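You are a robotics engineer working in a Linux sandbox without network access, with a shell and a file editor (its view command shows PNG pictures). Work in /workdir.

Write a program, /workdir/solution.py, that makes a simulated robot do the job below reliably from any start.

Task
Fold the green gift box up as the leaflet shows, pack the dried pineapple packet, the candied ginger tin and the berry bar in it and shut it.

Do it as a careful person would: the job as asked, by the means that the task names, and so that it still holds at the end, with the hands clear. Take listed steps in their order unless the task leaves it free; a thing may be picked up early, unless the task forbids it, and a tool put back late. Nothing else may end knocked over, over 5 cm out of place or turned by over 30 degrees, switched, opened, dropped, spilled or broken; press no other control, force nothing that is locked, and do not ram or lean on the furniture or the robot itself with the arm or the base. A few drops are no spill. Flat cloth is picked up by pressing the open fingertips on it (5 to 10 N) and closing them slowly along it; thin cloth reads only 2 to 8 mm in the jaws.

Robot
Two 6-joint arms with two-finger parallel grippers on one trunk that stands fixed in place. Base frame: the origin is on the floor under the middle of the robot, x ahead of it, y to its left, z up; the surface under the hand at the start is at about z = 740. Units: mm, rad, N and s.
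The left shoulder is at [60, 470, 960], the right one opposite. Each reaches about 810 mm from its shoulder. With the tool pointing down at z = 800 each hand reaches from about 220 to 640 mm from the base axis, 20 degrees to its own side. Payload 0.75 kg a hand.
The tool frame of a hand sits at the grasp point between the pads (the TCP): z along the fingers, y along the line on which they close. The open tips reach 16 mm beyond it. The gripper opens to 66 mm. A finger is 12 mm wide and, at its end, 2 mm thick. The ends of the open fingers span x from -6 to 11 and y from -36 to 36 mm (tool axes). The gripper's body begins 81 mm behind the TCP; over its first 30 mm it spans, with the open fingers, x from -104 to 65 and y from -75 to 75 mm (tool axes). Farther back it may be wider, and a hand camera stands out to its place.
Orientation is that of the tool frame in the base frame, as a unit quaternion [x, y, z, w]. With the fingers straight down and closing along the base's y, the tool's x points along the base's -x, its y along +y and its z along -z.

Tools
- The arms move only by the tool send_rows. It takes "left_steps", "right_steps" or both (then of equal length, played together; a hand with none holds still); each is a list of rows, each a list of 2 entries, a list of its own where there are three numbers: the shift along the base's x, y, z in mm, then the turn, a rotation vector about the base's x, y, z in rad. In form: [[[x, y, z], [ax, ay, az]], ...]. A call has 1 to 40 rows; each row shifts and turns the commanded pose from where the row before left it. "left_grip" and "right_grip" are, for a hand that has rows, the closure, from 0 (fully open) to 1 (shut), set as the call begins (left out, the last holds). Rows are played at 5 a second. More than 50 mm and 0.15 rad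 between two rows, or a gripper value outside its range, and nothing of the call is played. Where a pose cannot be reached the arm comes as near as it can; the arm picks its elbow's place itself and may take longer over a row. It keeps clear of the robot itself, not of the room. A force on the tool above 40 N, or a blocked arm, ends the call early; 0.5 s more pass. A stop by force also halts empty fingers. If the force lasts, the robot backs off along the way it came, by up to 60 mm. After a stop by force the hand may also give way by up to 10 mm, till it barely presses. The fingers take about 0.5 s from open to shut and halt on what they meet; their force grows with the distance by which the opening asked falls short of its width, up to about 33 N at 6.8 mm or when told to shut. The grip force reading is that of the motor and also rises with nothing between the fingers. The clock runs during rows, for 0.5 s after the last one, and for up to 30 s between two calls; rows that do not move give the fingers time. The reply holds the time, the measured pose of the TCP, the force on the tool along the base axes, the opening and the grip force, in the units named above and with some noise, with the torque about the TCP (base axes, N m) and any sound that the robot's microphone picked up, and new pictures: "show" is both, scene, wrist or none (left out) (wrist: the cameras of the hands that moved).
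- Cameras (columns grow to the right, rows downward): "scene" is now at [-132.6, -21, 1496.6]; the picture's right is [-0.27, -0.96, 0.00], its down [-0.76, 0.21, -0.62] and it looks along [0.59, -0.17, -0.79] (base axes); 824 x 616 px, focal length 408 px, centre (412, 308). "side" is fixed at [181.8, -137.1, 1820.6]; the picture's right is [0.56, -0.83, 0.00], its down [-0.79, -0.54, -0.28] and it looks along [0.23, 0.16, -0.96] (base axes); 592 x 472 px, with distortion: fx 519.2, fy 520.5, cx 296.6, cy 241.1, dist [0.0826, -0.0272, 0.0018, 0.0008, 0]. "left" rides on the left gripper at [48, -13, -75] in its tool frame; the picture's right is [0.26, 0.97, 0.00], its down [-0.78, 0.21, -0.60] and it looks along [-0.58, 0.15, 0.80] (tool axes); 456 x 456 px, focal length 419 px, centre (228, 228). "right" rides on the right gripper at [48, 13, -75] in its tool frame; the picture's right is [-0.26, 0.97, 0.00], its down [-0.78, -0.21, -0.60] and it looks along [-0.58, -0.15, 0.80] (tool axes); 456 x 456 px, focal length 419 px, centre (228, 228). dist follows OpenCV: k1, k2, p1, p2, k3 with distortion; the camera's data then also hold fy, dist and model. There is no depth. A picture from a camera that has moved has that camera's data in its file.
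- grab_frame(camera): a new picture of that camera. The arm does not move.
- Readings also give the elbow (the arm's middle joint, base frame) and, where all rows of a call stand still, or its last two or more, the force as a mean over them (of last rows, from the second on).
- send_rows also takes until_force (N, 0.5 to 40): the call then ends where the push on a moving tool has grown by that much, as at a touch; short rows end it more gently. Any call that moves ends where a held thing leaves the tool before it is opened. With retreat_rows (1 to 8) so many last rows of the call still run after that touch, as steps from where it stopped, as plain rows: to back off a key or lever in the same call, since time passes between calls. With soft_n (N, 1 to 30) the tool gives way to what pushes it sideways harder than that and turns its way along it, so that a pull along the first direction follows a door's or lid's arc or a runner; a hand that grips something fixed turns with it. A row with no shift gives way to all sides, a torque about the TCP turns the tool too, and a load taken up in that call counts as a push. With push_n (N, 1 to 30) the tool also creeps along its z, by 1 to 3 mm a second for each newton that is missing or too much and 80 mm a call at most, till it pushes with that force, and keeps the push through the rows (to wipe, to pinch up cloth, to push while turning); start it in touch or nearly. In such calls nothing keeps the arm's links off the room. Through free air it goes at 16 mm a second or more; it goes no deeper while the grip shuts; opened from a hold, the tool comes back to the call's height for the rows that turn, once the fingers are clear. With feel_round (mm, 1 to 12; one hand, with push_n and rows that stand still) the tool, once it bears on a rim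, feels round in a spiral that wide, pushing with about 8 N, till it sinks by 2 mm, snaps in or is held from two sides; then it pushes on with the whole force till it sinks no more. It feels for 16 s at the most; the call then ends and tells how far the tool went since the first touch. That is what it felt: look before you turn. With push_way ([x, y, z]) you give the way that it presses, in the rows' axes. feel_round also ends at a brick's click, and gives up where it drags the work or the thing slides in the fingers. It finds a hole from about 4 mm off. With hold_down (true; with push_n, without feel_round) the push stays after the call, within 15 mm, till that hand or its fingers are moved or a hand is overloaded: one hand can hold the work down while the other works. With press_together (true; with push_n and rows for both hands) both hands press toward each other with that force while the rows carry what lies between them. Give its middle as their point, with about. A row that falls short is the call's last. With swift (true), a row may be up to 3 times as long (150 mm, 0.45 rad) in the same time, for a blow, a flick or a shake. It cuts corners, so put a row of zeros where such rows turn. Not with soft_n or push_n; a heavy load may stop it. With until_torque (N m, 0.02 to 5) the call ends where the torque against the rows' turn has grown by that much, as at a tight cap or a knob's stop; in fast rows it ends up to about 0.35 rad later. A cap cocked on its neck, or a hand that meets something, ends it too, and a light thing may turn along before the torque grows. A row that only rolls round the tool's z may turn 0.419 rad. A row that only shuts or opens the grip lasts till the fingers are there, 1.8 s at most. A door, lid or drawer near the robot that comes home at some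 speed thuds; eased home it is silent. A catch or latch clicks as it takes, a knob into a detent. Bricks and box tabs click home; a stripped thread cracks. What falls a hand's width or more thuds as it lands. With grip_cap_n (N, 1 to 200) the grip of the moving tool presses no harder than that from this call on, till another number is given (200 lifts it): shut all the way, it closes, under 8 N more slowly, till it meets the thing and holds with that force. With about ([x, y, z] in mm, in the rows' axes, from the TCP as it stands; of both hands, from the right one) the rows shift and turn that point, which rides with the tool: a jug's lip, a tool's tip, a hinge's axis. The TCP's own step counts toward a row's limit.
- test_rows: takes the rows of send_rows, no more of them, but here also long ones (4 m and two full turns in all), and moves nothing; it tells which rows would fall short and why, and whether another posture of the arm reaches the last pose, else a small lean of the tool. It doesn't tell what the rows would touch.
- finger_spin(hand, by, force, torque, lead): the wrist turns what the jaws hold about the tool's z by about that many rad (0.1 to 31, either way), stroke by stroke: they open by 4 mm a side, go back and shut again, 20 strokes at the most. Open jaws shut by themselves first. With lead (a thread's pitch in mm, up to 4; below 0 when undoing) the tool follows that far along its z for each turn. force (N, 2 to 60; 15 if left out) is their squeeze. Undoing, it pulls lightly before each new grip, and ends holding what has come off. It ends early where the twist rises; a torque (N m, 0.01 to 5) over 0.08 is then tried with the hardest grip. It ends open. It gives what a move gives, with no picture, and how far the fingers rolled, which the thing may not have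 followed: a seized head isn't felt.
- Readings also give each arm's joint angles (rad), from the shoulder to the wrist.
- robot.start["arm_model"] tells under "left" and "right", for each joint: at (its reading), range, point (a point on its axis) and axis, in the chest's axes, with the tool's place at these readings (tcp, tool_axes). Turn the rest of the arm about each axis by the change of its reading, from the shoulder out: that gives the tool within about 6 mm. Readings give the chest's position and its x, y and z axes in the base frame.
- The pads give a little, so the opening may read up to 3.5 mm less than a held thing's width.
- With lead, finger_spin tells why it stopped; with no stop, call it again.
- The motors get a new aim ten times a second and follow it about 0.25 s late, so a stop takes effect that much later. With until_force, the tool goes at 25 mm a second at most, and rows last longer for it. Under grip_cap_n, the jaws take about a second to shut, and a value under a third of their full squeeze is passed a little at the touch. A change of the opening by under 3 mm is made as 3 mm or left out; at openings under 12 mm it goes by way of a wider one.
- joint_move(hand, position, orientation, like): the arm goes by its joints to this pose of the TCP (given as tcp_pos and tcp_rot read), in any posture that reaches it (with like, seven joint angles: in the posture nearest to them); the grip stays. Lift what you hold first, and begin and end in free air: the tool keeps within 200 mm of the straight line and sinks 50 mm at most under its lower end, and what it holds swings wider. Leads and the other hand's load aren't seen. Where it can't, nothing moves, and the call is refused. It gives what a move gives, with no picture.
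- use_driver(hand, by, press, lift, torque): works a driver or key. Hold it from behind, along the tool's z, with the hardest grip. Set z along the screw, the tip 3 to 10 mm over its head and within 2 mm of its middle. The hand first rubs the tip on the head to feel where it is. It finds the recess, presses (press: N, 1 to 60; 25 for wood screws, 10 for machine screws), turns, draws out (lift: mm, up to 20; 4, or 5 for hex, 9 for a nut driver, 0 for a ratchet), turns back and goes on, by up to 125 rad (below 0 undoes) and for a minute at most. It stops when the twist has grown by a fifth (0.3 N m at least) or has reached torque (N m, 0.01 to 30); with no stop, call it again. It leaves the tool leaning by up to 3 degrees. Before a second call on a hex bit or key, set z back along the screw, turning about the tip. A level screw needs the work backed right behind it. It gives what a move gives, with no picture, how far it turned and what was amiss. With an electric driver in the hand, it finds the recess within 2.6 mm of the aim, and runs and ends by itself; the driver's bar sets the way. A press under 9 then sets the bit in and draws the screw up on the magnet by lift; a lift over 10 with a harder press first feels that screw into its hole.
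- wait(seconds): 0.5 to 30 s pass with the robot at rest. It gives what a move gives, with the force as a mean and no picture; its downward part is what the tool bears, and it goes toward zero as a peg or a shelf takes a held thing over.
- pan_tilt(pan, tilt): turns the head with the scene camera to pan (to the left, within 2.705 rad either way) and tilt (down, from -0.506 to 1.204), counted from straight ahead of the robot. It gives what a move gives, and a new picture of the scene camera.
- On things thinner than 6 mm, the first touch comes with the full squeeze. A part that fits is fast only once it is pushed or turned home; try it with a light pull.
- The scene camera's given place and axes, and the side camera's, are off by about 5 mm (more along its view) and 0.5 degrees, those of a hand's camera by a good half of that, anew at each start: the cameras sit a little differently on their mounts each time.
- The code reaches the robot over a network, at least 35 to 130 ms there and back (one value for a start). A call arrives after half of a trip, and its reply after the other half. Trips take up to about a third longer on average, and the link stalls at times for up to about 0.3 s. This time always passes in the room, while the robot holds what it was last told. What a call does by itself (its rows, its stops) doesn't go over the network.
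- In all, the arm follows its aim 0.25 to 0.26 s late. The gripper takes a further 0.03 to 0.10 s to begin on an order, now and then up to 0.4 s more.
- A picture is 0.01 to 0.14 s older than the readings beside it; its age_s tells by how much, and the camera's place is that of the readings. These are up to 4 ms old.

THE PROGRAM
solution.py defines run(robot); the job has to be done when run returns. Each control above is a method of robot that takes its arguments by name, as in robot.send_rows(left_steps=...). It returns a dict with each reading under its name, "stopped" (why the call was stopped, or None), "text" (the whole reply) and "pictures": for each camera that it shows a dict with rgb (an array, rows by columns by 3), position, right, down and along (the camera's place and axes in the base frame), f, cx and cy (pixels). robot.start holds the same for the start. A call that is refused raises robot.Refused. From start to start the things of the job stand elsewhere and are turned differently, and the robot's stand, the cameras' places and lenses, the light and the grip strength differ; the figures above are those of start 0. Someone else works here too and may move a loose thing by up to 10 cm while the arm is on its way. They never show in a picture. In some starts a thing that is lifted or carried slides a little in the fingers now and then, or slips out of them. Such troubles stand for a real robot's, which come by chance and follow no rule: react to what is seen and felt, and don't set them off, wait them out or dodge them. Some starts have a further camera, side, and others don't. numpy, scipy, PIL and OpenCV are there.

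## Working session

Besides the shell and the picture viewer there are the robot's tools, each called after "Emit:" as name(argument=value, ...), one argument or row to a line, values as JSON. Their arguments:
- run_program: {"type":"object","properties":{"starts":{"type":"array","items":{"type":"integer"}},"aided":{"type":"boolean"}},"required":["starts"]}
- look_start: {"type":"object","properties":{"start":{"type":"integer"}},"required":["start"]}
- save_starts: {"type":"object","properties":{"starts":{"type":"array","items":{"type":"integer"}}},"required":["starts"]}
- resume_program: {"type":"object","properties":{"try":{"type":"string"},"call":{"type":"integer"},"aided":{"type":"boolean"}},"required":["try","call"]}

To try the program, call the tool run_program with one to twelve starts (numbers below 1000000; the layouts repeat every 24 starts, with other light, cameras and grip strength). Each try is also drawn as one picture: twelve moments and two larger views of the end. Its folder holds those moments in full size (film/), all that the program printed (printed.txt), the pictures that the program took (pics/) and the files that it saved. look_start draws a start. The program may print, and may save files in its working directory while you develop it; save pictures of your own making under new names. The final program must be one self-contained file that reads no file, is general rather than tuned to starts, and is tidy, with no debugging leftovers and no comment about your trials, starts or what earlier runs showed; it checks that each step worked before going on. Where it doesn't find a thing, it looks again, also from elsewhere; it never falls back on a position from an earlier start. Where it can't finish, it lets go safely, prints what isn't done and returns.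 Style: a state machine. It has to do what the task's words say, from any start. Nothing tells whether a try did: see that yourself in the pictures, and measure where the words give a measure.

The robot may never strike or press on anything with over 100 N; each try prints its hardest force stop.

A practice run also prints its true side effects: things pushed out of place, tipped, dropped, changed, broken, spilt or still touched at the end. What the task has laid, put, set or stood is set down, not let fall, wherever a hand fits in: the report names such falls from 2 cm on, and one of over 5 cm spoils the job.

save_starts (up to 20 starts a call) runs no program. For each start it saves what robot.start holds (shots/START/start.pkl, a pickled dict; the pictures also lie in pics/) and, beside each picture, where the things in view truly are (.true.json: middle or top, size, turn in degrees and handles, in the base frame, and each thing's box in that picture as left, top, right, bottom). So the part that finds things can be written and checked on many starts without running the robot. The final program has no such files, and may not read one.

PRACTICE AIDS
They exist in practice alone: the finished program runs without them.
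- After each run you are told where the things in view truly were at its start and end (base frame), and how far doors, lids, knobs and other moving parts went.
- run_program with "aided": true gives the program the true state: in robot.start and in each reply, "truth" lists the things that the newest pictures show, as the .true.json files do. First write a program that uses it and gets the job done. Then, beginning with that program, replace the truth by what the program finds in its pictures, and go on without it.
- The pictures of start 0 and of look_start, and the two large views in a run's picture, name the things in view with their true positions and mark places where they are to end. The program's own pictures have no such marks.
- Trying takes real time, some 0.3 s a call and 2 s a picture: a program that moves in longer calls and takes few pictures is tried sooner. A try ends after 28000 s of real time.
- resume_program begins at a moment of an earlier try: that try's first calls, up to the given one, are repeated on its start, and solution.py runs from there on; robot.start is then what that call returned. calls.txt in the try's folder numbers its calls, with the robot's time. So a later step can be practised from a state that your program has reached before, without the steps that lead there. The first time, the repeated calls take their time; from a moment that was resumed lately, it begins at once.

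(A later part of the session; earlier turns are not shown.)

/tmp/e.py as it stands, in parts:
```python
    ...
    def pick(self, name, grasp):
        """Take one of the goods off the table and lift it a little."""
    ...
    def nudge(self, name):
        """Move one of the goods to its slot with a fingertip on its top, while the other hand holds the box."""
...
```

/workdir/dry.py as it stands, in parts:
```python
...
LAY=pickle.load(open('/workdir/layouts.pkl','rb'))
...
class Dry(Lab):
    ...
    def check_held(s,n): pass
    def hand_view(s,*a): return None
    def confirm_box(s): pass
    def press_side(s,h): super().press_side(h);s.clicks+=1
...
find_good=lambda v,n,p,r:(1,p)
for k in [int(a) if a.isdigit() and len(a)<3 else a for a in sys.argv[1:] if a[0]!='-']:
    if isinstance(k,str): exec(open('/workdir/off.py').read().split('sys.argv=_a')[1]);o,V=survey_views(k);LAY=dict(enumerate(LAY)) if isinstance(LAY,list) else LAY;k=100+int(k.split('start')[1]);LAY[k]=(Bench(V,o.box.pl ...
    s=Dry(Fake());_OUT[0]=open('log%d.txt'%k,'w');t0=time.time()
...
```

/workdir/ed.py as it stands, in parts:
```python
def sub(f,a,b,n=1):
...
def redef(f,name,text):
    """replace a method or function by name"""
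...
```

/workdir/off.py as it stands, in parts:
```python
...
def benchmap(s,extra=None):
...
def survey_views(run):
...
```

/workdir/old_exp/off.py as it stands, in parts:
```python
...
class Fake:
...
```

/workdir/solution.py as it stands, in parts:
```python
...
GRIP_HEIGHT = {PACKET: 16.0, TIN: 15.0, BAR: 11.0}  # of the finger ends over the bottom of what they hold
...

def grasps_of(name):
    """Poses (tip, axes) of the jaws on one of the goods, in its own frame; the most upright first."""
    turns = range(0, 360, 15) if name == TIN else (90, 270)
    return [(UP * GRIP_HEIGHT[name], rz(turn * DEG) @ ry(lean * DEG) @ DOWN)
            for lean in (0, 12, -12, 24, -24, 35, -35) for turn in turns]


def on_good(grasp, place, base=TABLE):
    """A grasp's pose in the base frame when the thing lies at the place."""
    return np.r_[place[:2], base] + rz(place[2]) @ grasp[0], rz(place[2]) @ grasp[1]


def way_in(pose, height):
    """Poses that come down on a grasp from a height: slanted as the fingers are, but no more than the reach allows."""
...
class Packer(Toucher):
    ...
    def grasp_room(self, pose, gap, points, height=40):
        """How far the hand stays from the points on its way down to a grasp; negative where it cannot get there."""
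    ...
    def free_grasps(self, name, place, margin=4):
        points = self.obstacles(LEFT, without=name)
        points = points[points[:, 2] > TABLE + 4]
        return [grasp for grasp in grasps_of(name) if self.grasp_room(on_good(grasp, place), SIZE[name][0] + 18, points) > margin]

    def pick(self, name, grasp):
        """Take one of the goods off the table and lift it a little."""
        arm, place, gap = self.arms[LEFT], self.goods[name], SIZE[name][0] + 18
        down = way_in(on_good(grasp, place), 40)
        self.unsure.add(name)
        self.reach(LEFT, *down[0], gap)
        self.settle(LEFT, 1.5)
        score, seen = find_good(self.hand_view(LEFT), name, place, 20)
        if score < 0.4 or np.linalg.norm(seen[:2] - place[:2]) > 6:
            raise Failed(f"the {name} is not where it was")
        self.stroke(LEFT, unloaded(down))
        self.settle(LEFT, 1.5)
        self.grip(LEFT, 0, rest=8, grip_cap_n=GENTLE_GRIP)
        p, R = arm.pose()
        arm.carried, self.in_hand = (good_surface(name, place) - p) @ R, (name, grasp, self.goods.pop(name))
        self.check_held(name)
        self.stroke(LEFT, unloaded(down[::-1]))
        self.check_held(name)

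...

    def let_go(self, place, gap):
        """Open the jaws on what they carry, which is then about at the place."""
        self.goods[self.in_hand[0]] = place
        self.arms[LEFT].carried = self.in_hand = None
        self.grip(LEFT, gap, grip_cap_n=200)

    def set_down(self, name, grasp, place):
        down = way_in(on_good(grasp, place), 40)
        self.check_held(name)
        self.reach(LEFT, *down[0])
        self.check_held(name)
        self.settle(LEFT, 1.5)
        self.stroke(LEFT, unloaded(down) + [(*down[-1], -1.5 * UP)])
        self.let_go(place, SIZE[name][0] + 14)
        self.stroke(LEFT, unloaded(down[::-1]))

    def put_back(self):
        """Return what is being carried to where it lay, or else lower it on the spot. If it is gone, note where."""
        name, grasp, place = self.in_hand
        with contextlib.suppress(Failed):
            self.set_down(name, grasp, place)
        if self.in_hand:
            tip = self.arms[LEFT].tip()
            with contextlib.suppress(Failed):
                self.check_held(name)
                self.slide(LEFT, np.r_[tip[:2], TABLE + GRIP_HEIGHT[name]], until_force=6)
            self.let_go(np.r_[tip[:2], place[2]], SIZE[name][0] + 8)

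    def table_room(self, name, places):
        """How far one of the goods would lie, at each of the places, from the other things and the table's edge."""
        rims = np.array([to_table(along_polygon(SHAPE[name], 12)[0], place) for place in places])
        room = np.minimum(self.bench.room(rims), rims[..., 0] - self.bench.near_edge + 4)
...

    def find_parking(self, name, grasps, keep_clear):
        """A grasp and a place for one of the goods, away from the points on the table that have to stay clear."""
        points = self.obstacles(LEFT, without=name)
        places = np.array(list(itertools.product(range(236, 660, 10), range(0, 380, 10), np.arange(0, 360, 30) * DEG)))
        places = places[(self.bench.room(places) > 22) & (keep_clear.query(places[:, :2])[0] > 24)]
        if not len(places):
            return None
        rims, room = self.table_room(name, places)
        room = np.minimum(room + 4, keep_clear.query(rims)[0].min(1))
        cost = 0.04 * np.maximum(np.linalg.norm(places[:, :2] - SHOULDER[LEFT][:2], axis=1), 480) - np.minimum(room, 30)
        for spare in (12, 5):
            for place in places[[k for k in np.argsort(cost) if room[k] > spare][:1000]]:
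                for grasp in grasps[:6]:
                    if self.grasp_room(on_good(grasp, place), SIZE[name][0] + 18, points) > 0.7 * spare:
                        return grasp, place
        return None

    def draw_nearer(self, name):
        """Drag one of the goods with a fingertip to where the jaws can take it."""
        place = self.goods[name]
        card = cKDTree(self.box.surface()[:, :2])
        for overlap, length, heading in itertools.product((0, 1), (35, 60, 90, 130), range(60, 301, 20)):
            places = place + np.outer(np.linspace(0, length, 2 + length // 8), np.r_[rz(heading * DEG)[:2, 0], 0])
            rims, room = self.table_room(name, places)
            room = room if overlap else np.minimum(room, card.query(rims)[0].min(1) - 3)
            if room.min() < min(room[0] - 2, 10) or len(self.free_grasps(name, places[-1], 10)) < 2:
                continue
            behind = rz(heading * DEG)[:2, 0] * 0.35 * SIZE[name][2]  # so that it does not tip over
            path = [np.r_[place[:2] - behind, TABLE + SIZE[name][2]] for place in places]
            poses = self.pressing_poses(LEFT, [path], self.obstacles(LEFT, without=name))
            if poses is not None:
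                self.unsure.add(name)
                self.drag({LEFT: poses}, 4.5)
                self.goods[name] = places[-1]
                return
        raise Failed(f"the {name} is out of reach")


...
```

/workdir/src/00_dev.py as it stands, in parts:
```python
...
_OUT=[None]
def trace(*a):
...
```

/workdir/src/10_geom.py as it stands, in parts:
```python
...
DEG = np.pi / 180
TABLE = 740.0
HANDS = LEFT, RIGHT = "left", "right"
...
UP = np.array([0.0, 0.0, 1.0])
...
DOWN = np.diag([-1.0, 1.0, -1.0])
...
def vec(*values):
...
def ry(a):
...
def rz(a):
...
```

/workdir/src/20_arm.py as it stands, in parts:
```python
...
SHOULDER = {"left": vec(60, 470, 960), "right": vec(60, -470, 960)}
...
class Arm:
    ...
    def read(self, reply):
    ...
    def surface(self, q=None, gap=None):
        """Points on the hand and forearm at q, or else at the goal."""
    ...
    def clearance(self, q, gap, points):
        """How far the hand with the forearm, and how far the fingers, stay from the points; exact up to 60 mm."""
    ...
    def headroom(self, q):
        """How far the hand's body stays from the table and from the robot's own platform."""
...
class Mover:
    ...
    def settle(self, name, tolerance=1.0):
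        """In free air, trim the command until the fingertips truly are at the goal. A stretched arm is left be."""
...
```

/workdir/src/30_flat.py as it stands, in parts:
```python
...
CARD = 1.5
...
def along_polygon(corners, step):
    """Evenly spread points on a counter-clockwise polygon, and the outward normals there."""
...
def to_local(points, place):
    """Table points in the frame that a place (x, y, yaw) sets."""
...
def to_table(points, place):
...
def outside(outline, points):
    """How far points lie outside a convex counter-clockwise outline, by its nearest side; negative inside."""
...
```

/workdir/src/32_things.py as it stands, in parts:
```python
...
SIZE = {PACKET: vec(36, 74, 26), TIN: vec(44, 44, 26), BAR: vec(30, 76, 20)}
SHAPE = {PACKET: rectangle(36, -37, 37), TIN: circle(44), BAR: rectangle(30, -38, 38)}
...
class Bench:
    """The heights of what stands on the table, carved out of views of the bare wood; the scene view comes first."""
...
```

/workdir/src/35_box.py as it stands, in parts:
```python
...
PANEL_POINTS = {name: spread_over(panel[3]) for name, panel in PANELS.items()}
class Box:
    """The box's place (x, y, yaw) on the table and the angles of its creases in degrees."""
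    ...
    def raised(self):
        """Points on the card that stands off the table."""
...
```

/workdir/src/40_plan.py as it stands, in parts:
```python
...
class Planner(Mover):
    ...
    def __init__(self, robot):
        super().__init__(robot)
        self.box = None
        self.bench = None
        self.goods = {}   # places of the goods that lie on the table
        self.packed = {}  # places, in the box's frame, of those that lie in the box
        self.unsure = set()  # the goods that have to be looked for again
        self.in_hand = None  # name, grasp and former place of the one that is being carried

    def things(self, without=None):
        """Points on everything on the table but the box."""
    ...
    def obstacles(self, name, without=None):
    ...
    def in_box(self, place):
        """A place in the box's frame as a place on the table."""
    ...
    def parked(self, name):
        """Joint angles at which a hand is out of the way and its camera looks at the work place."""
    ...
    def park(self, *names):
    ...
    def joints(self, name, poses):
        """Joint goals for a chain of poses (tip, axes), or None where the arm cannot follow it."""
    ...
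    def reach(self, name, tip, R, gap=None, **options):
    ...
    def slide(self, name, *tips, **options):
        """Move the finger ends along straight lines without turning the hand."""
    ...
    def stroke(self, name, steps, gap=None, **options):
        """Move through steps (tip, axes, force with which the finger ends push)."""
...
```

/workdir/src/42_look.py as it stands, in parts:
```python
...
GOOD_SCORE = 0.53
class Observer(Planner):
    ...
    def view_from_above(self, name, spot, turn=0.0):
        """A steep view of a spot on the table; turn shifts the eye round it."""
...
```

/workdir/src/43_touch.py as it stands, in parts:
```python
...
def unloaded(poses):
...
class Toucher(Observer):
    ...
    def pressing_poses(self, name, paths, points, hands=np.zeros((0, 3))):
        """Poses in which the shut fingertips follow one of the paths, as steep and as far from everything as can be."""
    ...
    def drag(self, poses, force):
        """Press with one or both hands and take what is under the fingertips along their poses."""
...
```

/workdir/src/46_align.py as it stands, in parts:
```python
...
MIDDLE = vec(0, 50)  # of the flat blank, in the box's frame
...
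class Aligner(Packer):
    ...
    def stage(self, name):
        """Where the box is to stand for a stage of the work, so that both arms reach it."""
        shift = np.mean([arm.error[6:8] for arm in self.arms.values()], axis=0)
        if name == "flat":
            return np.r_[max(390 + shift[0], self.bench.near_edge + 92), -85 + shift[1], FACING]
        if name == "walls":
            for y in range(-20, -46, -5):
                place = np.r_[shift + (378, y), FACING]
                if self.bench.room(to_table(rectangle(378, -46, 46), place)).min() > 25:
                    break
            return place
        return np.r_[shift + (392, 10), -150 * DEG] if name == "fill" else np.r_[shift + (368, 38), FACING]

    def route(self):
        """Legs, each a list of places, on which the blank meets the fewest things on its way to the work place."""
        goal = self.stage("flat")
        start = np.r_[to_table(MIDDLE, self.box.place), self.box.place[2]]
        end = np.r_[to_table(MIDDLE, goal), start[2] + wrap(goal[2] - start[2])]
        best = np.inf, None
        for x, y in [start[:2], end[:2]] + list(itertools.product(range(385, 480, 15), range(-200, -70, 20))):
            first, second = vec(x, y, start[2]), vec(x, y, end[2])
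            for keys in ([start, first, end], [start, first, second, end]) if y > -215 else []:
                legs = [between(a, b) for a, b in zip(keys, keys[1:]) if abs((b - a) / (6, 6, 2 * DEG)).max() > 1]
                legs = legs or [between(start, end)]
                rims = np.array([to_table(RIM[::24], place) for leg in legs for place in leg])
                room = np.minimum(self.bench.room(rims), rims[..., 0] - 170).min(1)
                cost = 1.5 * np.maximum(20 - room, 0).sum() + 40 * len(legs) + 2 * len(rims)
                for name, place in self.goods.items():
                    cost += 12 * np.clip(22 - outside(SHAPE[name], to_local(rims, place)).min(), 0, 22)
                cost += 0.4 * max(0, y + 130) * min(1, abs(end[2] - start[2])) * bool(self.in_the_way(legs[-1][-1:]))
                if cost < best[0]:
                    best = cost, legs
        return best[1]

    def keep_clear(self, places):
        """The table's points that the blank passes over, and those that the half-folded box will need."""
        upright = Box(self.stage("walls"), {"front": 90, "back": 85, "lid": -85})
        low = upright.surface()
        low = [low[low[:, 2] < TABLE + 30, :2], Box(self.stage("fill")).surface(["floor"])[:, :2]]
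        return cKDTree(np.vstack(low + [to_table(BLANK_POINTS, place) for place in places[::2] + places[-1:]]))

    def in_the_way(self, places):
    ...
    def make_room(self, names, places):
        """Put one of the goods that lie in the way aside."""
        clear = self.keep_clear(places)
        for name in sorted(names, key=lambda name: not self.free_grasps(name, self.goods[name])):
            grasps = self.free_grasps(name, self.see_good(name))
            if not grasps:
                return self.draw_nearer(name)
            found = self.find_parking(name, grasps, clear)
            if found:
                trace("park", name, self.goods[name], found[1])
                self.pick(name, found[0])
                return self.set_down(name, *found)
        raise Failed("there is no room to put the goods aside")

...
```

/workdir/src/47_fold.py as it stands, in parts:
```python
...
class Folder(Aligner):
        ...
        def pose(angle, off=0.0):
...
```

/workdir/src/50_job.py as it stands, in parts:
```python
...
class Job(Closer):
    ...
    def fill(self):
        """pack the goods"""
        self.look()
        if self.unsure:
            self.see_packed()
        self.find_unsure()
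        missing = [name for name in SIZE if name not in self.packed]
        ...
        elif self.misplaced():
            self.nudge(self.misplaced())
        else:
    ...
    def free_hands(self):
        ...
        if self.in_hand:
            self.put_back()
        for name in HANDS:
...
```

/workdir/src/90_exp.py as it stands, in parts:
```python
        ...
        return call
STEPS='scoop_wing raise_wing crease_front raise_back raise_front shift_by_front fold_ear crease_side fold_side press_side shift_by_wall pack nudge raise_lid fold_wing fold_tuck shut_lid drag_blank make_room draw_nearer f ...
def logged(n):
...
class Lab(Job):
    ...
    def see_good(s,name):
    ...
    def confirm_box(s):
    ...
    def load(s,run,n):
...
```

```bash
cd /workdir && cat > src/48_pack.py <<'E'


# ---------------------------------------------------------------- packing

PLAY = 6  # by which the jaws open in the box


class Filler(Folder):
    """Puts the goods into the open tray."""

    def slot(self, name):
        """Where one of the goods is to lie in the box: the packet near the middle, the others to either side of it.

        That leaves room for the fingers and for the lid's flaps."""
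        across = to_table(SHAPE[PACKET], self.packed.get(PACKET, vec(4, 2, 0)))[:, 0]
        return vec({PACKET: 4, TIN: np.clip(across.max() + 26, 44, 52), BAR: np.clip(across.min() - 28, -45, -38)}[name], 2)

    def way_into_box(self, grasp, place):
        tip, R = on_good(grasp, self.in_box(place), TABLE + CARD)
        return [(tip + UP * height, R) for height in (68, 54, 40, 28, 18, 10, 5, 0)]

    def find_slot(self, name, grasps):
        """The first of the grasps with which one of the goods can be set down in its slot, and its place there."""
        arm, points = self.arms[LEFT], np.vstack([self.box.raised(), self.things(name)])
        for grasp, closing in itertools.product(grasps, (90, 270) if name == TIN else (0, 180)):
            place = np.r_[self.slot(name), closing * DEG - np.arctan2(grasp.axes[1, 1], grasp.axes[0, 1])]
            goals = self.joints(LEFT, self.way_into_box(grasp, place))
            if goals is not None and abs(goals[0][5]) < 2.8:
                body, fingers = arm.clearance(goals[-1], SIZE[name][0] + PLAY, points)
                if min(body, arm.headroom(goals[-1])) > 6 and fingers > -4:
                    return grasp, place
        return None

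    def pack(self, name):
        found = self.find_slot(name, self.free_grasps(name, self.see_good(name)))
        if found is None:
            self.draw_nearer(name)
        else:
            self.put_in(name, *found)

    def put_in(self, name, grasp, place):
        self.pick(name, grasp)
        self.reach(LEFT, *self.way_into_box(grasp, place)[0])
        self.check_held(name)
        self.confirm_box()
        down = self.way_into_box(self.grasp_seen(name, grasp), place)
        self.stroke(LEFT, unloaded(down[:1]))
        self.settle(LEFT)
        self.stroke(LEFT, unloaded(down[1:4]))
        self.settle(LEFT)
        self.stroke(LEFT, unloaded(down[4:]) + [(*down[-1], -1.5 * UP)])
        self.let_go(self.in_box(place), self.arms[LEFT].gap + PLAY)
        self.slide(LEFT, down[-1][0] + 60 * UP, step=12)

    def reseat(self, name):
        """Take one of the goods up again in the box and set it down in its slot, if the jaws get at it."""
        place = self.in_box(self.packed[name])
        found = self.find_slot(name, self.free_grasps(name, place, -1))
        self.reseated[name] += 1
        if found is not None:
            self.goods[name] = place
            del self.packed[name]
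            self.put_in(name, *found)

    def see_packed(self):
        """Look into the box from above and note which of the goods lie in it, and where."""
        names = set(self.packed) | {name for name in self.unsure
                                    if np.linalg.norm((self.goods.get(name, self.box.place) - self.box.place)[:2]) < 140}
        if not names & self.unsure:
            return
        self.park(RIGHT)
        view = self.view_from_above(LEFT, self.box.place)
        self.park(LEFT)
        found = {name: find_good(view, name, self.box.place, 75, TABLE + CARD) for name in names}
        self.unsure, self.packed = self.unsure | names, {}
        for name, (score, place) in sorted(found.items(), key=lambda item: -item[1][0]):
            local = np.r_[to_local(place[:2], self.box.place), place[2] - self.box.place[2]]
            trace("  packed", name, score, local[:2], round(local[2] / DEG))
            free = all(outside(SHAPE[other], to_local(local[:2], own)) > 0 for other, own in self.packed.items())
            if score > GOOD_SCORE - 0.12 and free and (abs(to_table(SHAPE[name], local)) < (84, 55)).all():
                self.packed[name] = local
                self.goods.pop(name, None)
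                self.unsure.remove(name)

    def misplaced(self):
        """One of the packed goods that lies where the lid's flaps have to go, on another, or in the slot of another."""
        for name in (name for name in (BAR, TIN, PACKET) if name in self.packed and self.reseated[name] < 2):
            rim = to_table(along_polygon(SHAPE[name], 6)[0], self.packed[name])
            room = [75.5 - abs(rim[:, 0]).max(), rim[:, 1].min() + 47]
            for other in set(SIZE) - {name}:
                needed = -4 if other in self.packed else 8 if other == BAR else 2
                place = self.packed.get(other, np.r_[self.slot(other), 0])
                room.append(outside(SHAPE[other], to_local(rim, place)).min() - needed)
            if min(room) < 0:
                return name
        return None
E
python3 - <<'E'
exec(open('/workdir/ed.py').read())
redef('44','grasps_of','''
Grasp = collections.namedtuple("Grasp", "tip axes gap")  # the jaws on one of the goods, in its own frame, and their opening


def grasps_of(name):
    """The grasps for one of the goods, the widest and most upright first."""
    turns = range(0, 360, 15) if name == TIN else (90, 270)
    return [Grasp(UP * GRIP_HEIGHT[name], rz(turn * DEG) @ ry(lean * DEG) @ DOWN, SIZE[name][0] + play)
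            for play, leans in ((18, (0, 12, -12, 24, -24, 35, -35)), (9, (0, 15, -15))) for lean in leans for turn in turns]
''')
sub('44','return np.r_[place[:2], base] + rz(place[2]) @ grasp[0], rz(place[2]) @ grasp[1]','return np.r_[place[:2], base] + rz(place[2]) @ grasp.tip, rz(place[2]) @ grasp.axes')
sub('44','self.grasp_room(on_good(grasp, place), SIZE[name][0] + 18, points) > margin]','self.grasp_room(on_good(grasp, place), grasp.gap, points) > margin]')
sub('44','arm, place, gap = self.arms[LEFT], self.goods[name], SIZE[name][0] + 18','arm, place = self.arms[LEFT], self.goods[name]')
sub('44','self.reach(LEFT, *down[0], gap)','self.reach(LEFT, *down[0], grasp.gap)')
sub('44','''    def let_go(self, place, gap):''','''    def grasp_seen(self, name, grasp):
        """The grasp as the hand's camera shows it: what is carried may have slid in the jaws."""
        turn = self.arms[LEFT].pose()[1] @ grasp.axes.T
        bottom = self.arms[LEFT].tip() - turn @ grasp.tip
        score, seen = find_good(self.hand_view(LEFT), name, bottom, 22, bottom[2])
        slid = np.r_[seen[:2] - bottom[:2], 0] @ turn * (grasp.axes[:, 1] @ rz(np.pi / 2) @ [[1, 0, 0], [0, 1, 0], [0, 0, 0]] != 9)
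        trace("  in hand", name, score, slid @ grasp.axes)
        return grasp._replace(tip=grasp.tip - slid) if score > 0.4 and np.linalg.norm(slid) > 3 else grasp

    def let_go(self, place, gap):''')
sub('44','''slid = np.r_[seen[:2] - bottom[:2], 0] @ turn * (grasp.axes[:, 1] @ rz(np.pi / 2) @ [[1, 0, 0], [0, 1, 0], [0, 0, 0]] != 9)
        trace("  in hand", name, score, slid @ grasp.axes)
''','''slid = np.r_[seen[:2] - bottom[:2], 0] @ turn
        trace("  in hand", name, score, slid @ grasp.axes)
        slid -= (slid @ grasp.axes[:, 1]) * grasp.axes[:, 1]
''')
redef('44','set_down','''
    def set_down(self, name, grasp, place):
        self.check_held(name)
        self.reach(LEFT, *way_in(on_good(grasp, place), 40)[0])
        self.check_held(name)
        down = way_in(on_good(self.grasp_seen(name, grasp), place), 40)
        self.settle(LEFT, 1.5)
        self.stroke(LEFT, unloaded(down) + [(*down[-1], -1.5 * UP)])
        self.let_go(place, grasp.gap - 3)
        self.stroke(LEFT, unloaded(down[::-1]))
''')
redef('44','put_back','''
    def put_back(self):
        """Return what is being carried to where it lay, or else lower it on the spot. If it is gone, note where."""
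        name, grasp, place = self.in_hand
        with contextlib.suppress(Failed):
            self.set_down(name, grasp, place)
        if self.in_hand:
            tip, gap = self.arms[LEFT].tip(), self.arms[LEFT].gap
            with contextlib.suppress(Failed):
                if gap < SIZE[name][0] - 6:
                    self.slide(LEFT, tip + 50 * UP)
                else:
                    self.slide(LEFT, np.r_[tip[:2], TABLE + GRIP_HEIGHT[name]], until_force=6)
            self.let_go(np.r_[tip[:2], place[2]], gap + 8)
''')
sub('44','self.grasp_room(on_good(grasp, place), SIZE[name][0] + 18, points) > 0.7 * spare','self.grasp_room(on_good(grasp, place), grasp.gap, points) > 0.7 * spare')
sub('40','''        self.in_hand = None  # name''','''        self.reseated = collections.Counter()  # how often each has been moved in the box
        self.in_hand = None  # name''')
sub('50','''        if self.unsure:
            self.see_packed()
''','''        self.see_packed()
''')
sub('50','self.nudge(self.misplaced())','self.reseat(self.misplaced())')
sub('90',' pack nudge ',' pack reseat ')
E
cat > /tmp/mp.py <<'E'
exec(open('/workdir/off.py').read())
ims=[]
for k in sys.argv[1:]:
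    k=int(k) if k.isdigit() else k
    if isinstance(k,str): o,V=survey_views(k);b=Bench(V,o.box.place,o.goods).__dict__;pl,g=o.box.place,o.goods
    else: b,pl,g=LAY[k]
    s=Dry(Fake());s.bench=Bench.__new__(Bench);s.bench.__dict__.update(b);s.box=Box(pl);s.goods=dict(g)
    legs=s.route();c=s.keep_clear([s.stage('flat')]);ims.append(benchmap(s,c.data[::3])[40:,:640])
cv2.imwrite('/workdir/v/a.png',np.vstack([np.hstack(ims[i:i+2]) for i in range(0,len(ims),2)])[...,::-1])
E
python3 /tmp/mp.py 078_start22 078_start16 1 079_start18
```

```text
Traceback (most recent call last):
  File "/tmp/mp.py", line 6, in <module>
    else: b,pl,g=LAY[k]
          ^^^^^^
ValueError: too many values to unpack (expected 3)
```

View /workdir/v/a.png

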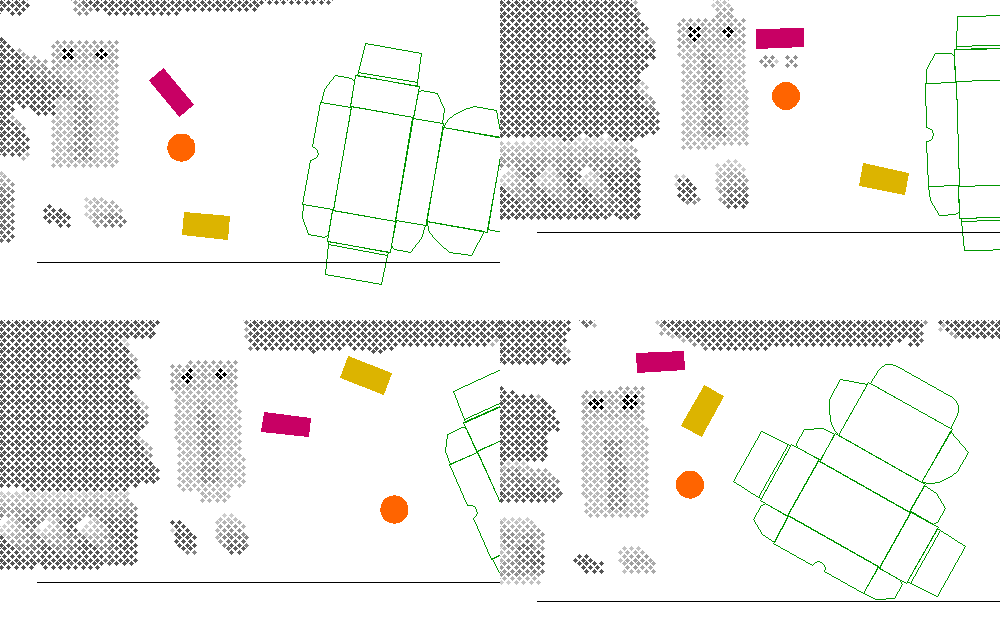

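```bash
cd /workdir && sed -i 's/b,pl,g=LAY\[k\]/b,pl,g=LAY[k][:3]/' /tmp/mp.py && python3 /tmp/mp.py 078_start22 078_start16 1 17
```

```text
(no output)
```

View /workdir/v/a.png

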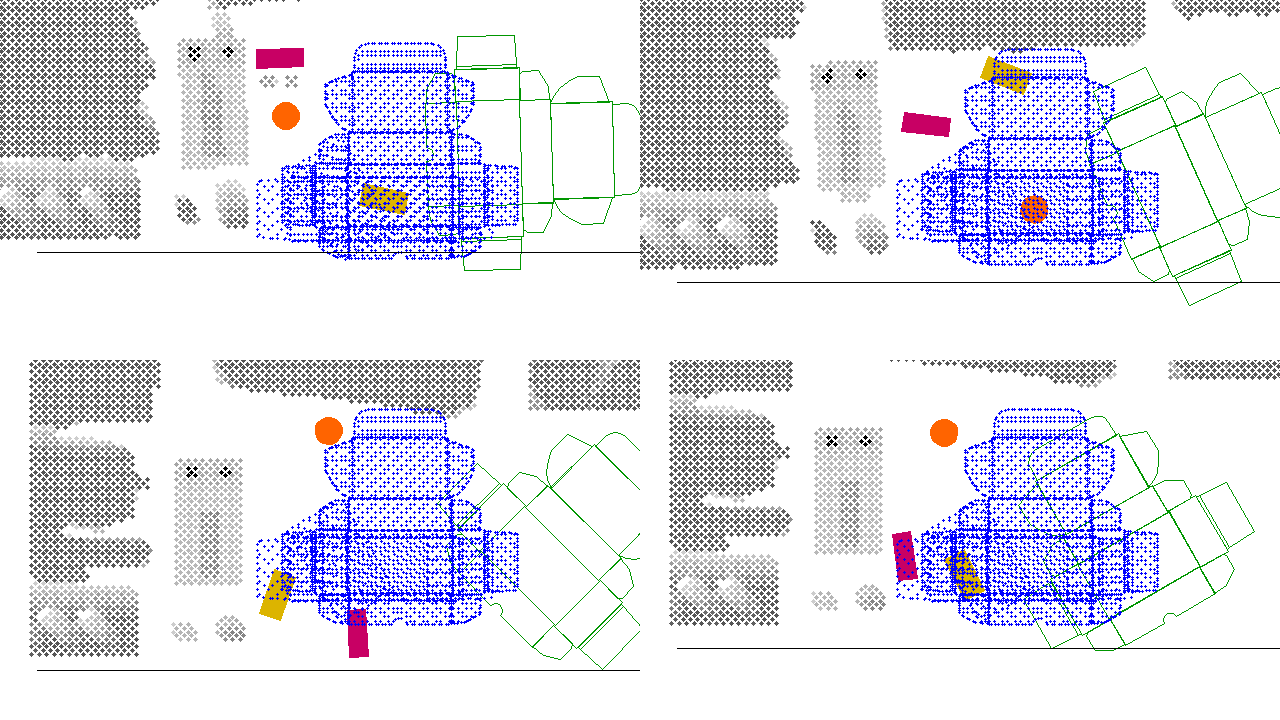

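```bash
cd /workdir && sed -i 's/^    def confirm_box(s): pass/    def confirm_box(s): pass\n    def grasp_seen(s,n,g): return g/' dry.py && sed -i "s/^for k in \[int(a)/def cached(k):\n    f='\/tmp\/dry\/lay_%s.pkl'%k\n    if not os.path.exists(f): o,V=survey_views(k);pickle.dump((Bench(V,o.box.place,o.goods).__dict__,o.box.place,o.goods),open(f,'wb'))\n    return pickle.load(open(f,'rb'))\nfor k in [int(a)/; s/o,V=survey_views(k);LAY=dict(enumerate(LAY)) if isinstance(LAY,list) else LAY;k=100+int(k.split('start')\[1\]);LAY\[k\]=(Bench(V,o.box.place,o.goods).__dict__,o.box.place,o.goods)/c=cached(k);LAY=dict(enumerate(LAY)) if isinstance(LAY,list) else LAY;k=100+int(k.split('start')[1]);LAY[k]=c/" dry.py && (python3 dry.py 078_start22 1 & python3 dry.py 078_start16 079_start18; wait); for k in 122 116 1; do echo == $k; grep -E "park|FAILED|STEP (drag|draw|make)" /tmp/dry/log$k.txt | cut -c1-150; done
```

```text
122 calls 0 t 2 make | FAILED there is no room to put the goods aside ['make_room'] NEAR 0
116 calls 9 t 4 make make draw | FAILED the pineapple packet is out of reach ['draw_nearer'] NEAR 0
1 calls 4 t 3 make | FAILED the left hand finds no free way to [572. 112. 796.] ['make_room', 'set_down', 'reach', 'travel'] NEAR 0
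118 calls 396 t 30 make make drag drag drag | NEAR 2
== 122
STEP make_room call 0
FAILED there is no room to put the goods aside ['make_room']
== 116
STEP make_room call 0
park ginger tin [377.5 -75.8   0. ] [576.    90.     1.05]
STEP make_room call 9
STEP draw_nearer pineapple packet call 9
FAILED the pineapple packet is out of reach ['draw_nearer']
== 1
STEP make_room call 0
park pineapple packet [336.   113.     1.24] [576.   110.     1.05]
FAILED the left hand finds no free way to [572. 112. 796.] ['make_room', 'set_down', 'reach', 'travel']
```

```bash
cd /workdir && python3 - <<'E'
import cv2,numpy as np
ims=[cv2.imread('shots/%d/pics/000_scene.png'%k) for k in (22,16)]
cv2.imwrite('v/a.png',np.hstack([cv2.convertScaleAbs(i[40:480,:640],alpha=1.3) for i in ims]))
E
```

```text
(no output)
```

View /workdir/v/a.png

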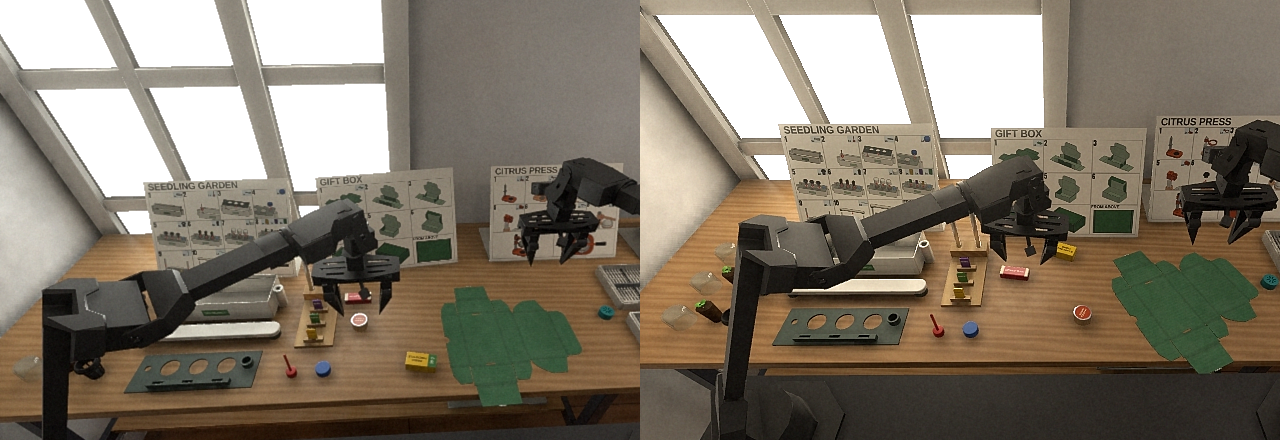

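```bash
cd /workdir && cat > /tmp/dbg.py <<'E'
exec(open('/workdir/off.py').read())
def mk(k):
    b,pl,g=(pickle.load(open('/tmp/dry/lay_%s.pkl'%k,'rb')) if isinstance(k,str) else LAY[k][:3])
    s=Dry(Fake());_OUT[0]=None;s.bench=Bench.__new__(Bench);s.bench.__dict__.update(b);s.box=Box(pl);s.goods=dict(g)
    for h in HANDS: s.arms[h].q=s.arms[h].goal=s.parked(h)
    return s
s=mk('078_start22');print(s.goods,s.bench.near_edge,s.stage('flat'),s.stage('walls'))
legs=s.route();places=[p for l in legs for p in l];print(s.in_the_way(places),[np.r_[l[-1][:2],l[-1][2]/DEG] for l in legs])
c=s.keep_clear(places);pts=s.obstacles(LEFT,without=PACKET);gs=s.free_grasps(PACKET,s.goods[PACKET]);print(len(gs))
for p in ((470,150,0),(476,150,0),(466,140,0),(476,140,0),(480,130,0)):
    p=vec(*p);rims,room=s.table_room(PACKET,[p]);print(p,room,c.query(rims)[0].min(),s.bench.room(p[None]),[round(s.grasp_room(on_good(g,p),g.gap,pts),1) for g in gs[:6]])
s=mk('078_start16');print(s.goods)
for g in (s.goods[TIN],vec(576,90,0)):
  s.goods[TIN]=g
  p=s.goods[PACKET]
  for h in HANDS:
    print(h,s.pressing_poses(h,[[np.r_[p[:2],TABLE+26]]],s.obstacles(h,without=PACKET)) is not None)
  print([(x,y,len(s.free_grasps(PACKET,vec(x,y,p[2]),10))) for x in (470,500,530,560) for y in (-40,0,40)])
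E
python3 /tmp/dbg.py
```

```text
{'pineapple packet': array([393.8 , -59.5 ,   2.94]), 'ginger tin': array([528.3,  98.7,   0. ]), 'berry bar': array([621.6 , 108.3 ,   0.03])} 308.0 [400.   -85.    -1.57] [378.   -45.    -1.57]
['pineapple packet'] [array([ 398.61, -150.02, -178.41]), array([400., -85., -90.])]
8
[470. 150.   0.] [-3.] 14.190465191610793 [9.] [np.float64(7.1), np.float64(6.3), np.float64(8.0), np.float64(7.8), -1, -1]
[476. 150.   0.] [-3.] 17.126959655647497 [9.] [np.float64(7.1), np.float64(6.3), np.float64(8.0), np.float64(7.8), -1, -1]
[466. 140.   0.] [-3.] 3.466353450094424 [19.] [np.float64(12.5), np.float64(13.1), np.float64(9.3), np.float64(10.8), -1, -1]
[476. 140.   0.] [-3.] 10.392501593680207 [19.] [np.float64(8.5), np.float64(10.5), -1, np.float64(6.6), -1, -1]
[480. 130.   0.] [-3.] 3.5963577780092892 [29.] [np.float64(2.3), np.float64(3.9), -1, -1, -1, -1]
{'pineapple packet': array([593.3 , -30.3 ,   5.91]), 'ginger tin': array([377.5, -75.8,   0. ]), 'berry bar': array([514.2 ,  98.3 ,   3.02])}
left True
right True
[(470, -40, 0), (470, 0, 3), (470, 40, 9), (500, -40, 0), (500, 0, 0), (500, 40, 4), (530, -40, 0), (530, 0, 0), (530, 40, 0), (560, -40, 0), (560, 0, 0), (560, 40, 0)]
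left True
right True
[(470, -40, 0), (470, 0, 3), (470, 40, 9), (500, -40, 0), (500, 0, 0), (500, 40, 4), (530, -40, 0), (530, 0, 0), (530, 40, 0), (560, -40, 0), (560, 0, 0), (560, 40, 0)]
```

```bash
cd /workdir && python3 - <<'E'
exec(open('/workdir/ed.py').read())
sub('46','np.r_[shift + (392, 10), -150 * DEG]','np.r_[shift + (388, 4), -150 * DEG]')
sub('46','''        low = [low[low[:, 2] < TABLE + 30, :2], Box(self.stage("fill")).surface(["floor"])[:, :2]]''','''        low = [low[low[:, 2] < TABLE + 30, :2], to_table(0.87 * PANEL_POINTS["floor"], self.stage("fill"))]''')
redef('44','find_parking','''
    def find_parking(self, name, grasps, keep_clear):
        """A grasp and a place for one of the goods, away from the points on the table that have to stay clear."""
        points = self.obstacles(LEFT, without=name)
        places = np.array(list(itertools.product(range(236, 620, 8), range(0, 380, 8), np.arange(0, 360, 30) * DEG)))
        places = places[(self.bench.room(places) > 18) & (keep_clear.query(places[:, :2])[0] > 22)]
        if not len(places):
            return None
        rims, room = self.table_room(name, places)
        room = np.minimum(room + 4, keep_clear.query(rims)[0].min(1) - 4)
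        cost = 0.25 * np.maximum(np.linalg.norm(places[:, :2] - SHOULDER[LEFT][:2], axis=1), 540) - np.minimum(room, 26)
        for spare in (10, 4):
            for place in places[[k for k in np.argsort(cost) if room[k] > spare][:1000]]:
                for grasp in grasps[:6] + grasps[-2:]:
                    if self.grasp_room(on_good(grasp, place), grasp.gap, points, 75) > 0.7 * spare:
                        return grasp, place
        return None
''')
E
(python3 dry.py 078_start22 1 & python3 dry.py 078_start16 17; wait); for k in 122 116 1; do echo == $k; grep -E "park|FAILED|STEP (drag|draw|make)" /tmp/dry/log$k.txt | cut -c1-150; done
```

```text
122 calls 0 t 4 make | FAILED there is no room to put the goods aside ['make_room'] NEAR 0
116 calls 9 t 6 make make draw | FAILED the pineapple packet is out of reach ['draw_nearer'] NEAR 0
1 calls 22 t 14 make make make | FAILED the left hand finds no free way to [604. 264. 791.] ['make_room', 'set_down', 'reach', 'travel'] NEAR 0
17 calls 387 t 26 make make drag drag | NEAR 0
== 122
STEP make_room call 0
FAILED there is no room to put the goods aside ['make_room']
== 116
STEP make_room call 0
park ginger tin [377.5 -75.8   0. ] [468. 128.   0.]
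STEP make_room call 9
STEP draw_nearer pineapple packet call 9
FAILED the pineapple packet is out of reach ['draw_nearer']
== 1
STEP make_room call 0
park pineapple packet [336.   113.     1.24] [260.   112.     5.76]
STEP make_room call 9
park ginger tin [601.    30.    -1.68] [508. 128.   0.]
STEP make_room call 18
park berry bar [275.   -17.     1.62] [604.   264.     2.62]
FAILED the left hand finds no free way to [604. 264. 791.] ['make_room', 'set_down', 'reach', 'travel']
```

```bash
cd /workdir && sed -i '/^s=mk(.078_start22.)/,$d' /tmp/dbg.py && cp /tmp/dbg.py dbg.py && cat dbg.py - > /tmp/d2.py <<'E'
s=mk('078_start22')
legs=s.route();places=[p for l in legs for p in l]
c=s.keep_clear(places);pts=s.obstacles(LEFT,without=PACKET);gs=s.free_grasps(PACKET,s.goods[PACKET])
for p in ((468,112,0),(460,112,0),(468,104,0),(476,104,0),(468,96,0),(468,112,.5),(468,112,-.5)):
    p=vec(*p);rims,room=s.table_room(PACKET,[p]);print(p,room,c.query(rims)[0].min(),s.bench.room(p[None]),[round(s.grasp_room(on_good(g,p),g.gap,pts,75)) for g in gs[:6]+gs[-2:]])
ims=[benchmap(s,c.data[::2])[40:,100:640]]
s=mk('078_start16');s.goods[TIN]=vec(468,128,0);place=s.goods[PACKET];name=PACKET
for length,heading in itertools.product((90,130,160),range(120,201,20)):
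    places = place + np.outer(np.linspace(0, length, 2 + length // 8), np.r_[rz(heading * DEG)[:2, 0], 0])
    rims, room = s.table_room(name, places);path = [np.r_[p[:2], TABLE + SIZE[name][2]] for p in places]
    print(length,heading,round(room[0]),round(room.min()),len(s.free_grasps(name, places[-1], 10)),s.pressing_poses(LEFT, [path], s.obstacles(LEFT, without=name)) is not None)
s=mk(1);legs=s.route();places=[p for l in legs for p in l];s.goods[PACKET]=vec(260,112,5.76);s.goods[TIN]=vec(508,128,0)
ims+=[benchmap(s,s.keep_clear(places).data[::2])[40:,100:640]]
cv2.imwrite('/workdir/v/a.png',np.hstack(ims)[...,::-1])
E
python3 /tmp/d2.py
```

```text
[468. 112.   0.] [10.] 0.10016387496588444 [47.] [4, 4, -1, -1, -1, -1, 8, 8]
[460. 112.   0.] [10.] 0.09333769103521158 [47.] [11, 11, -1, -1, -1, -1, 15, 15]
[468. 104.   0.] [18.] 0.8490435133268411 [55.] [4, 4, -1, -1, -1, -1, -1, -1]
[476. 104.   0.] [12.31] 0.8853270175145239 [55.] [-1, -2, -1, -1, -1, -1, -1, -1]
[468.  96.   0.] [20.58] 0.654341157963335 [63.] [-1, 5, -1, -1, -1, -1, -1, -1]
[468.  112.    0.5] [8.32] 0.2049639894881055 [47.] [-1, 9, -1, -1, -1, -1, -1, -1]
[468.  112.   -0.5] [8.78] 0.35124383063523856 [47.] [6, 6, 7, 7, 8, 8, 10, 10]
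90 120 14 9 0 True
90 140 14 -3 0 True
90 160 14 14 0 True
90 180 14 14 0 True
90 200 14 14 0 True
130 120 14 -15 0 True
130 140 14 -14 0 True
130 160 14 14 7 True
130 180 14 14 1 True
130 200 14 14 0 True
160 120 14 -15 0 True
160 140 14 -15 0 True
160 160 14 14 11 True
160 180 14 14 4 True
160 200 14 14 0 True
```

View /workdir/v/a.png

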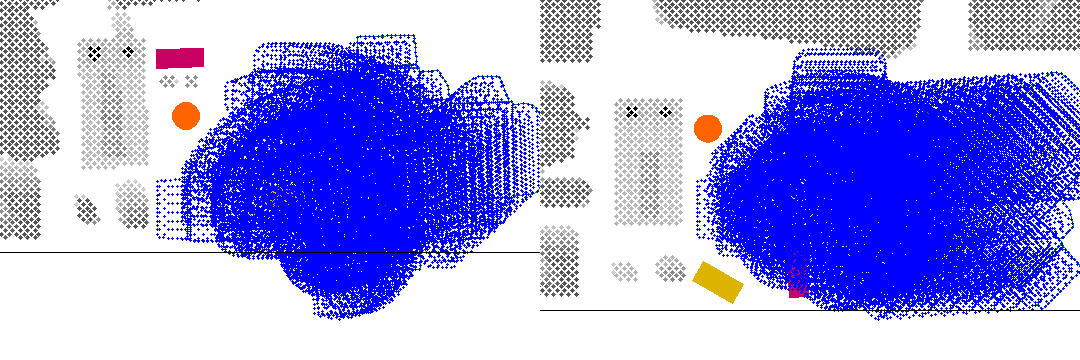

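```bash
cd /workdir && python3 - <<'E'
exec(open('/workdir/ed.py').read())
sub('46','''        best = np.inf, None
        for x, y in [start[:2], end[:2]] + list(itertools.product(range(385, 480, 15), range(-200, -70, 20))):''','''        best, needed, crowded = (np.inf, None), self.keep_clear([goal, self.box.place]), bool(self.in_the_way([goal]))
        for x, y in [start[:2], end[:2]] + list(itertools.product(range(385, 480, 15), range(-200, -70, 20))):''')
sub('46','''                cost += 0.4 * max(0, y + 130) * min(1, abs(end[2] - start[2])) * bool(self.in_the_way(legs[-1][-1:]))
''','''                if crowded:  # spare the table on the left, where goods will be put aside
                    passed = np.unique(rims[rims[..., 1] > -20] // 12, axis=0) * 12 + 6
                    cost += 3 * (needed.query(passed)[0] > 8).sum()
''')
sub('44','''        for spare in (10, 4):''','''        for tried in self.spots_tried:
            cost += 12 * (np.linalg.norm(places[:, :2] - tried, axis=1) < 35)
        for spare in (10, 4):''')
sub('44','''                        return grasp, place
        return None''','''                        self.spots_tried.append(place[:2])
                        return grasp, place
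        return None''')
sub('40','''        self.reseated =''','''        self.spots_tried = []  # where goods were to be put aside
        self.reseated =''')
sub('44','''            poses = self.pressing_poses(LEFT, [path], self.obstacles(LEFT, without=name))
            if poses is not None:
                self.unsure.add(name)
                self.drag({LEFT: poses}, 4.5)
                self.goods[name] = places[-1]
                return
''','''            for hand in HANDS:
                poses = self.pressing_poses(hand, [path], self.obstacles(hand, without=name))
                if poses is not None:
                    self.unsure.add(name)
                    self.drag({hand: poses}, 4.5)
                    self.goods[name] = places[-1]
                    return self.park(hand)
''')
sub('44','''        card = cKDTree(self.box.surface()[:, :2])
''','''        card = cKDTree(self.box.surface()[:, :2])
        self.park(*HANDS)
''')
sub('44','(35, 60, 90, 130)','(35, 60, 90, 125, 160)')
E
(python3 dry.py 078_start22 1 23 & python3 dry.py 078_start16 17 16; wait); for k in 122 116 1; do echo == $k; grep -E "park|FAILED|STEP (drag|draw|make)" /tmp/dry/log$k.txt | cut -c1-150; done
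```

```text
122 calls 0 t 4 make | FAILED there is no room to put the goods aside ['make_room'] NEAR 0
116 calls 401 t 33 make make draw make drag drag drag | NEAR 3
1 calls 406 t 37 make make make drag drag drag draw | NEAR 0
17 calls 387 t 26 make make drag drag | NEAR 0
23 calls 378 t 27 make drag drag | NEAR 0
16 calls 401 t 27 make make draw make drag drag drag | NEAR 0
== 122
STEP make_room call 0
FAILED there is no room to put the goods aside ['make_room']
== 116
STEP make_room call 0
park ginger tin [377.5 -75.8   0. ] [468. 128.   0.]
STEP make_room call 9
STEP draw_nearer pineapple packet call 9
STEP make_room call 14
park pineapple packet [475.84  12.45   5.91] [284.   112.     3.14]
STEP drag_blank call 23
STEP drag_blank call 28
STEP drag_blank call 37
== 1
STEP make_room call 0
park pineapple packet [336.   113.     1.24] [268.    96.     2.62]
STEP make_room call 9
park ginger tin [601.    30.    -1.68] [484. 128.   0.]
STEP make_room call 18
park berry bar [275.   -17.     1.62] [564.   128.     5.24]
STEP drag_blank call 27
STEP drag_blank call 32
STEP drag_blank call 41
STEP draw_nearer berry bar call 302
```

```bash
cd /workdir && cat dbg.py - > /tmp/d2.py <<'E'
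s=mk('078_start22')
legs=s.route();places=[p for l in legs for p in l];print([np.r_[to_table(MIDDLE,l[-1]),l[-1][2]/DEG] for l in legs],to_table(MIDDLE,s.box.place))
c=s.keep_clear(places);c0=s.keep_clear(places[-1:]);pts=s.obstacles(LEFT,without=PACKET);gs=s.free_grasps(PACKET,s.goods[PACKET])
for p in ((468,112,0),(460,112,0),(468,120,0),(468,112,.5),(468,112,-.5),(468,120,-.5)):
    p=vec(*p);rims,room=s.table_room(PACKET,[p]);print(p,room,c.query(rims)[0].min().round(),c0.query(rims)[0].min().round(),[round(s.grasp_room(on_good(g,p),g.gap,pts,75)) for g in gs[:6]+gs[-2:]])
cv2.imwrite('/workdir/v/a.png',cv2.resize(np.hstack([benchmap(s,x.data[::2])[80:,150:640] for x in (c,c0)]),None,fx=1.3,fy=1.3)[...,::-1])
E
python3 /tmp/d2.py
```

```text
[array([ 385.  , -200.  , -178.41]), array([450., -85., -90.])] [ 470.03 -279.03]
[468. 112.   0.] [10.] 0.0 3.0 [4, 4, -1, -1, -1, -1, 8, 8]
[460. 112.   0.] [10.] 0.0 1.0 [11, 11, -1, -1, -1, -1, 15, 15]
[468. 120.   0.] [2.] 1.0 4.0 [5, 5, -1, -1, -1, -1, 7, 7]
[468.  112.    0.5] [8.32] 1.0 7.0 [-1, 9, -1, -1, -1, -1, -1, -1]
[468.  112.   -0.5] [8.78] 0.0 1.0 [6, 6, 7, 7, 8, 8, 10, 10]
[468.  120.   -0.5] [0.78] 1.0 1.0 [8, 8, 9, 9, 10, 10, 13, 13]
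```

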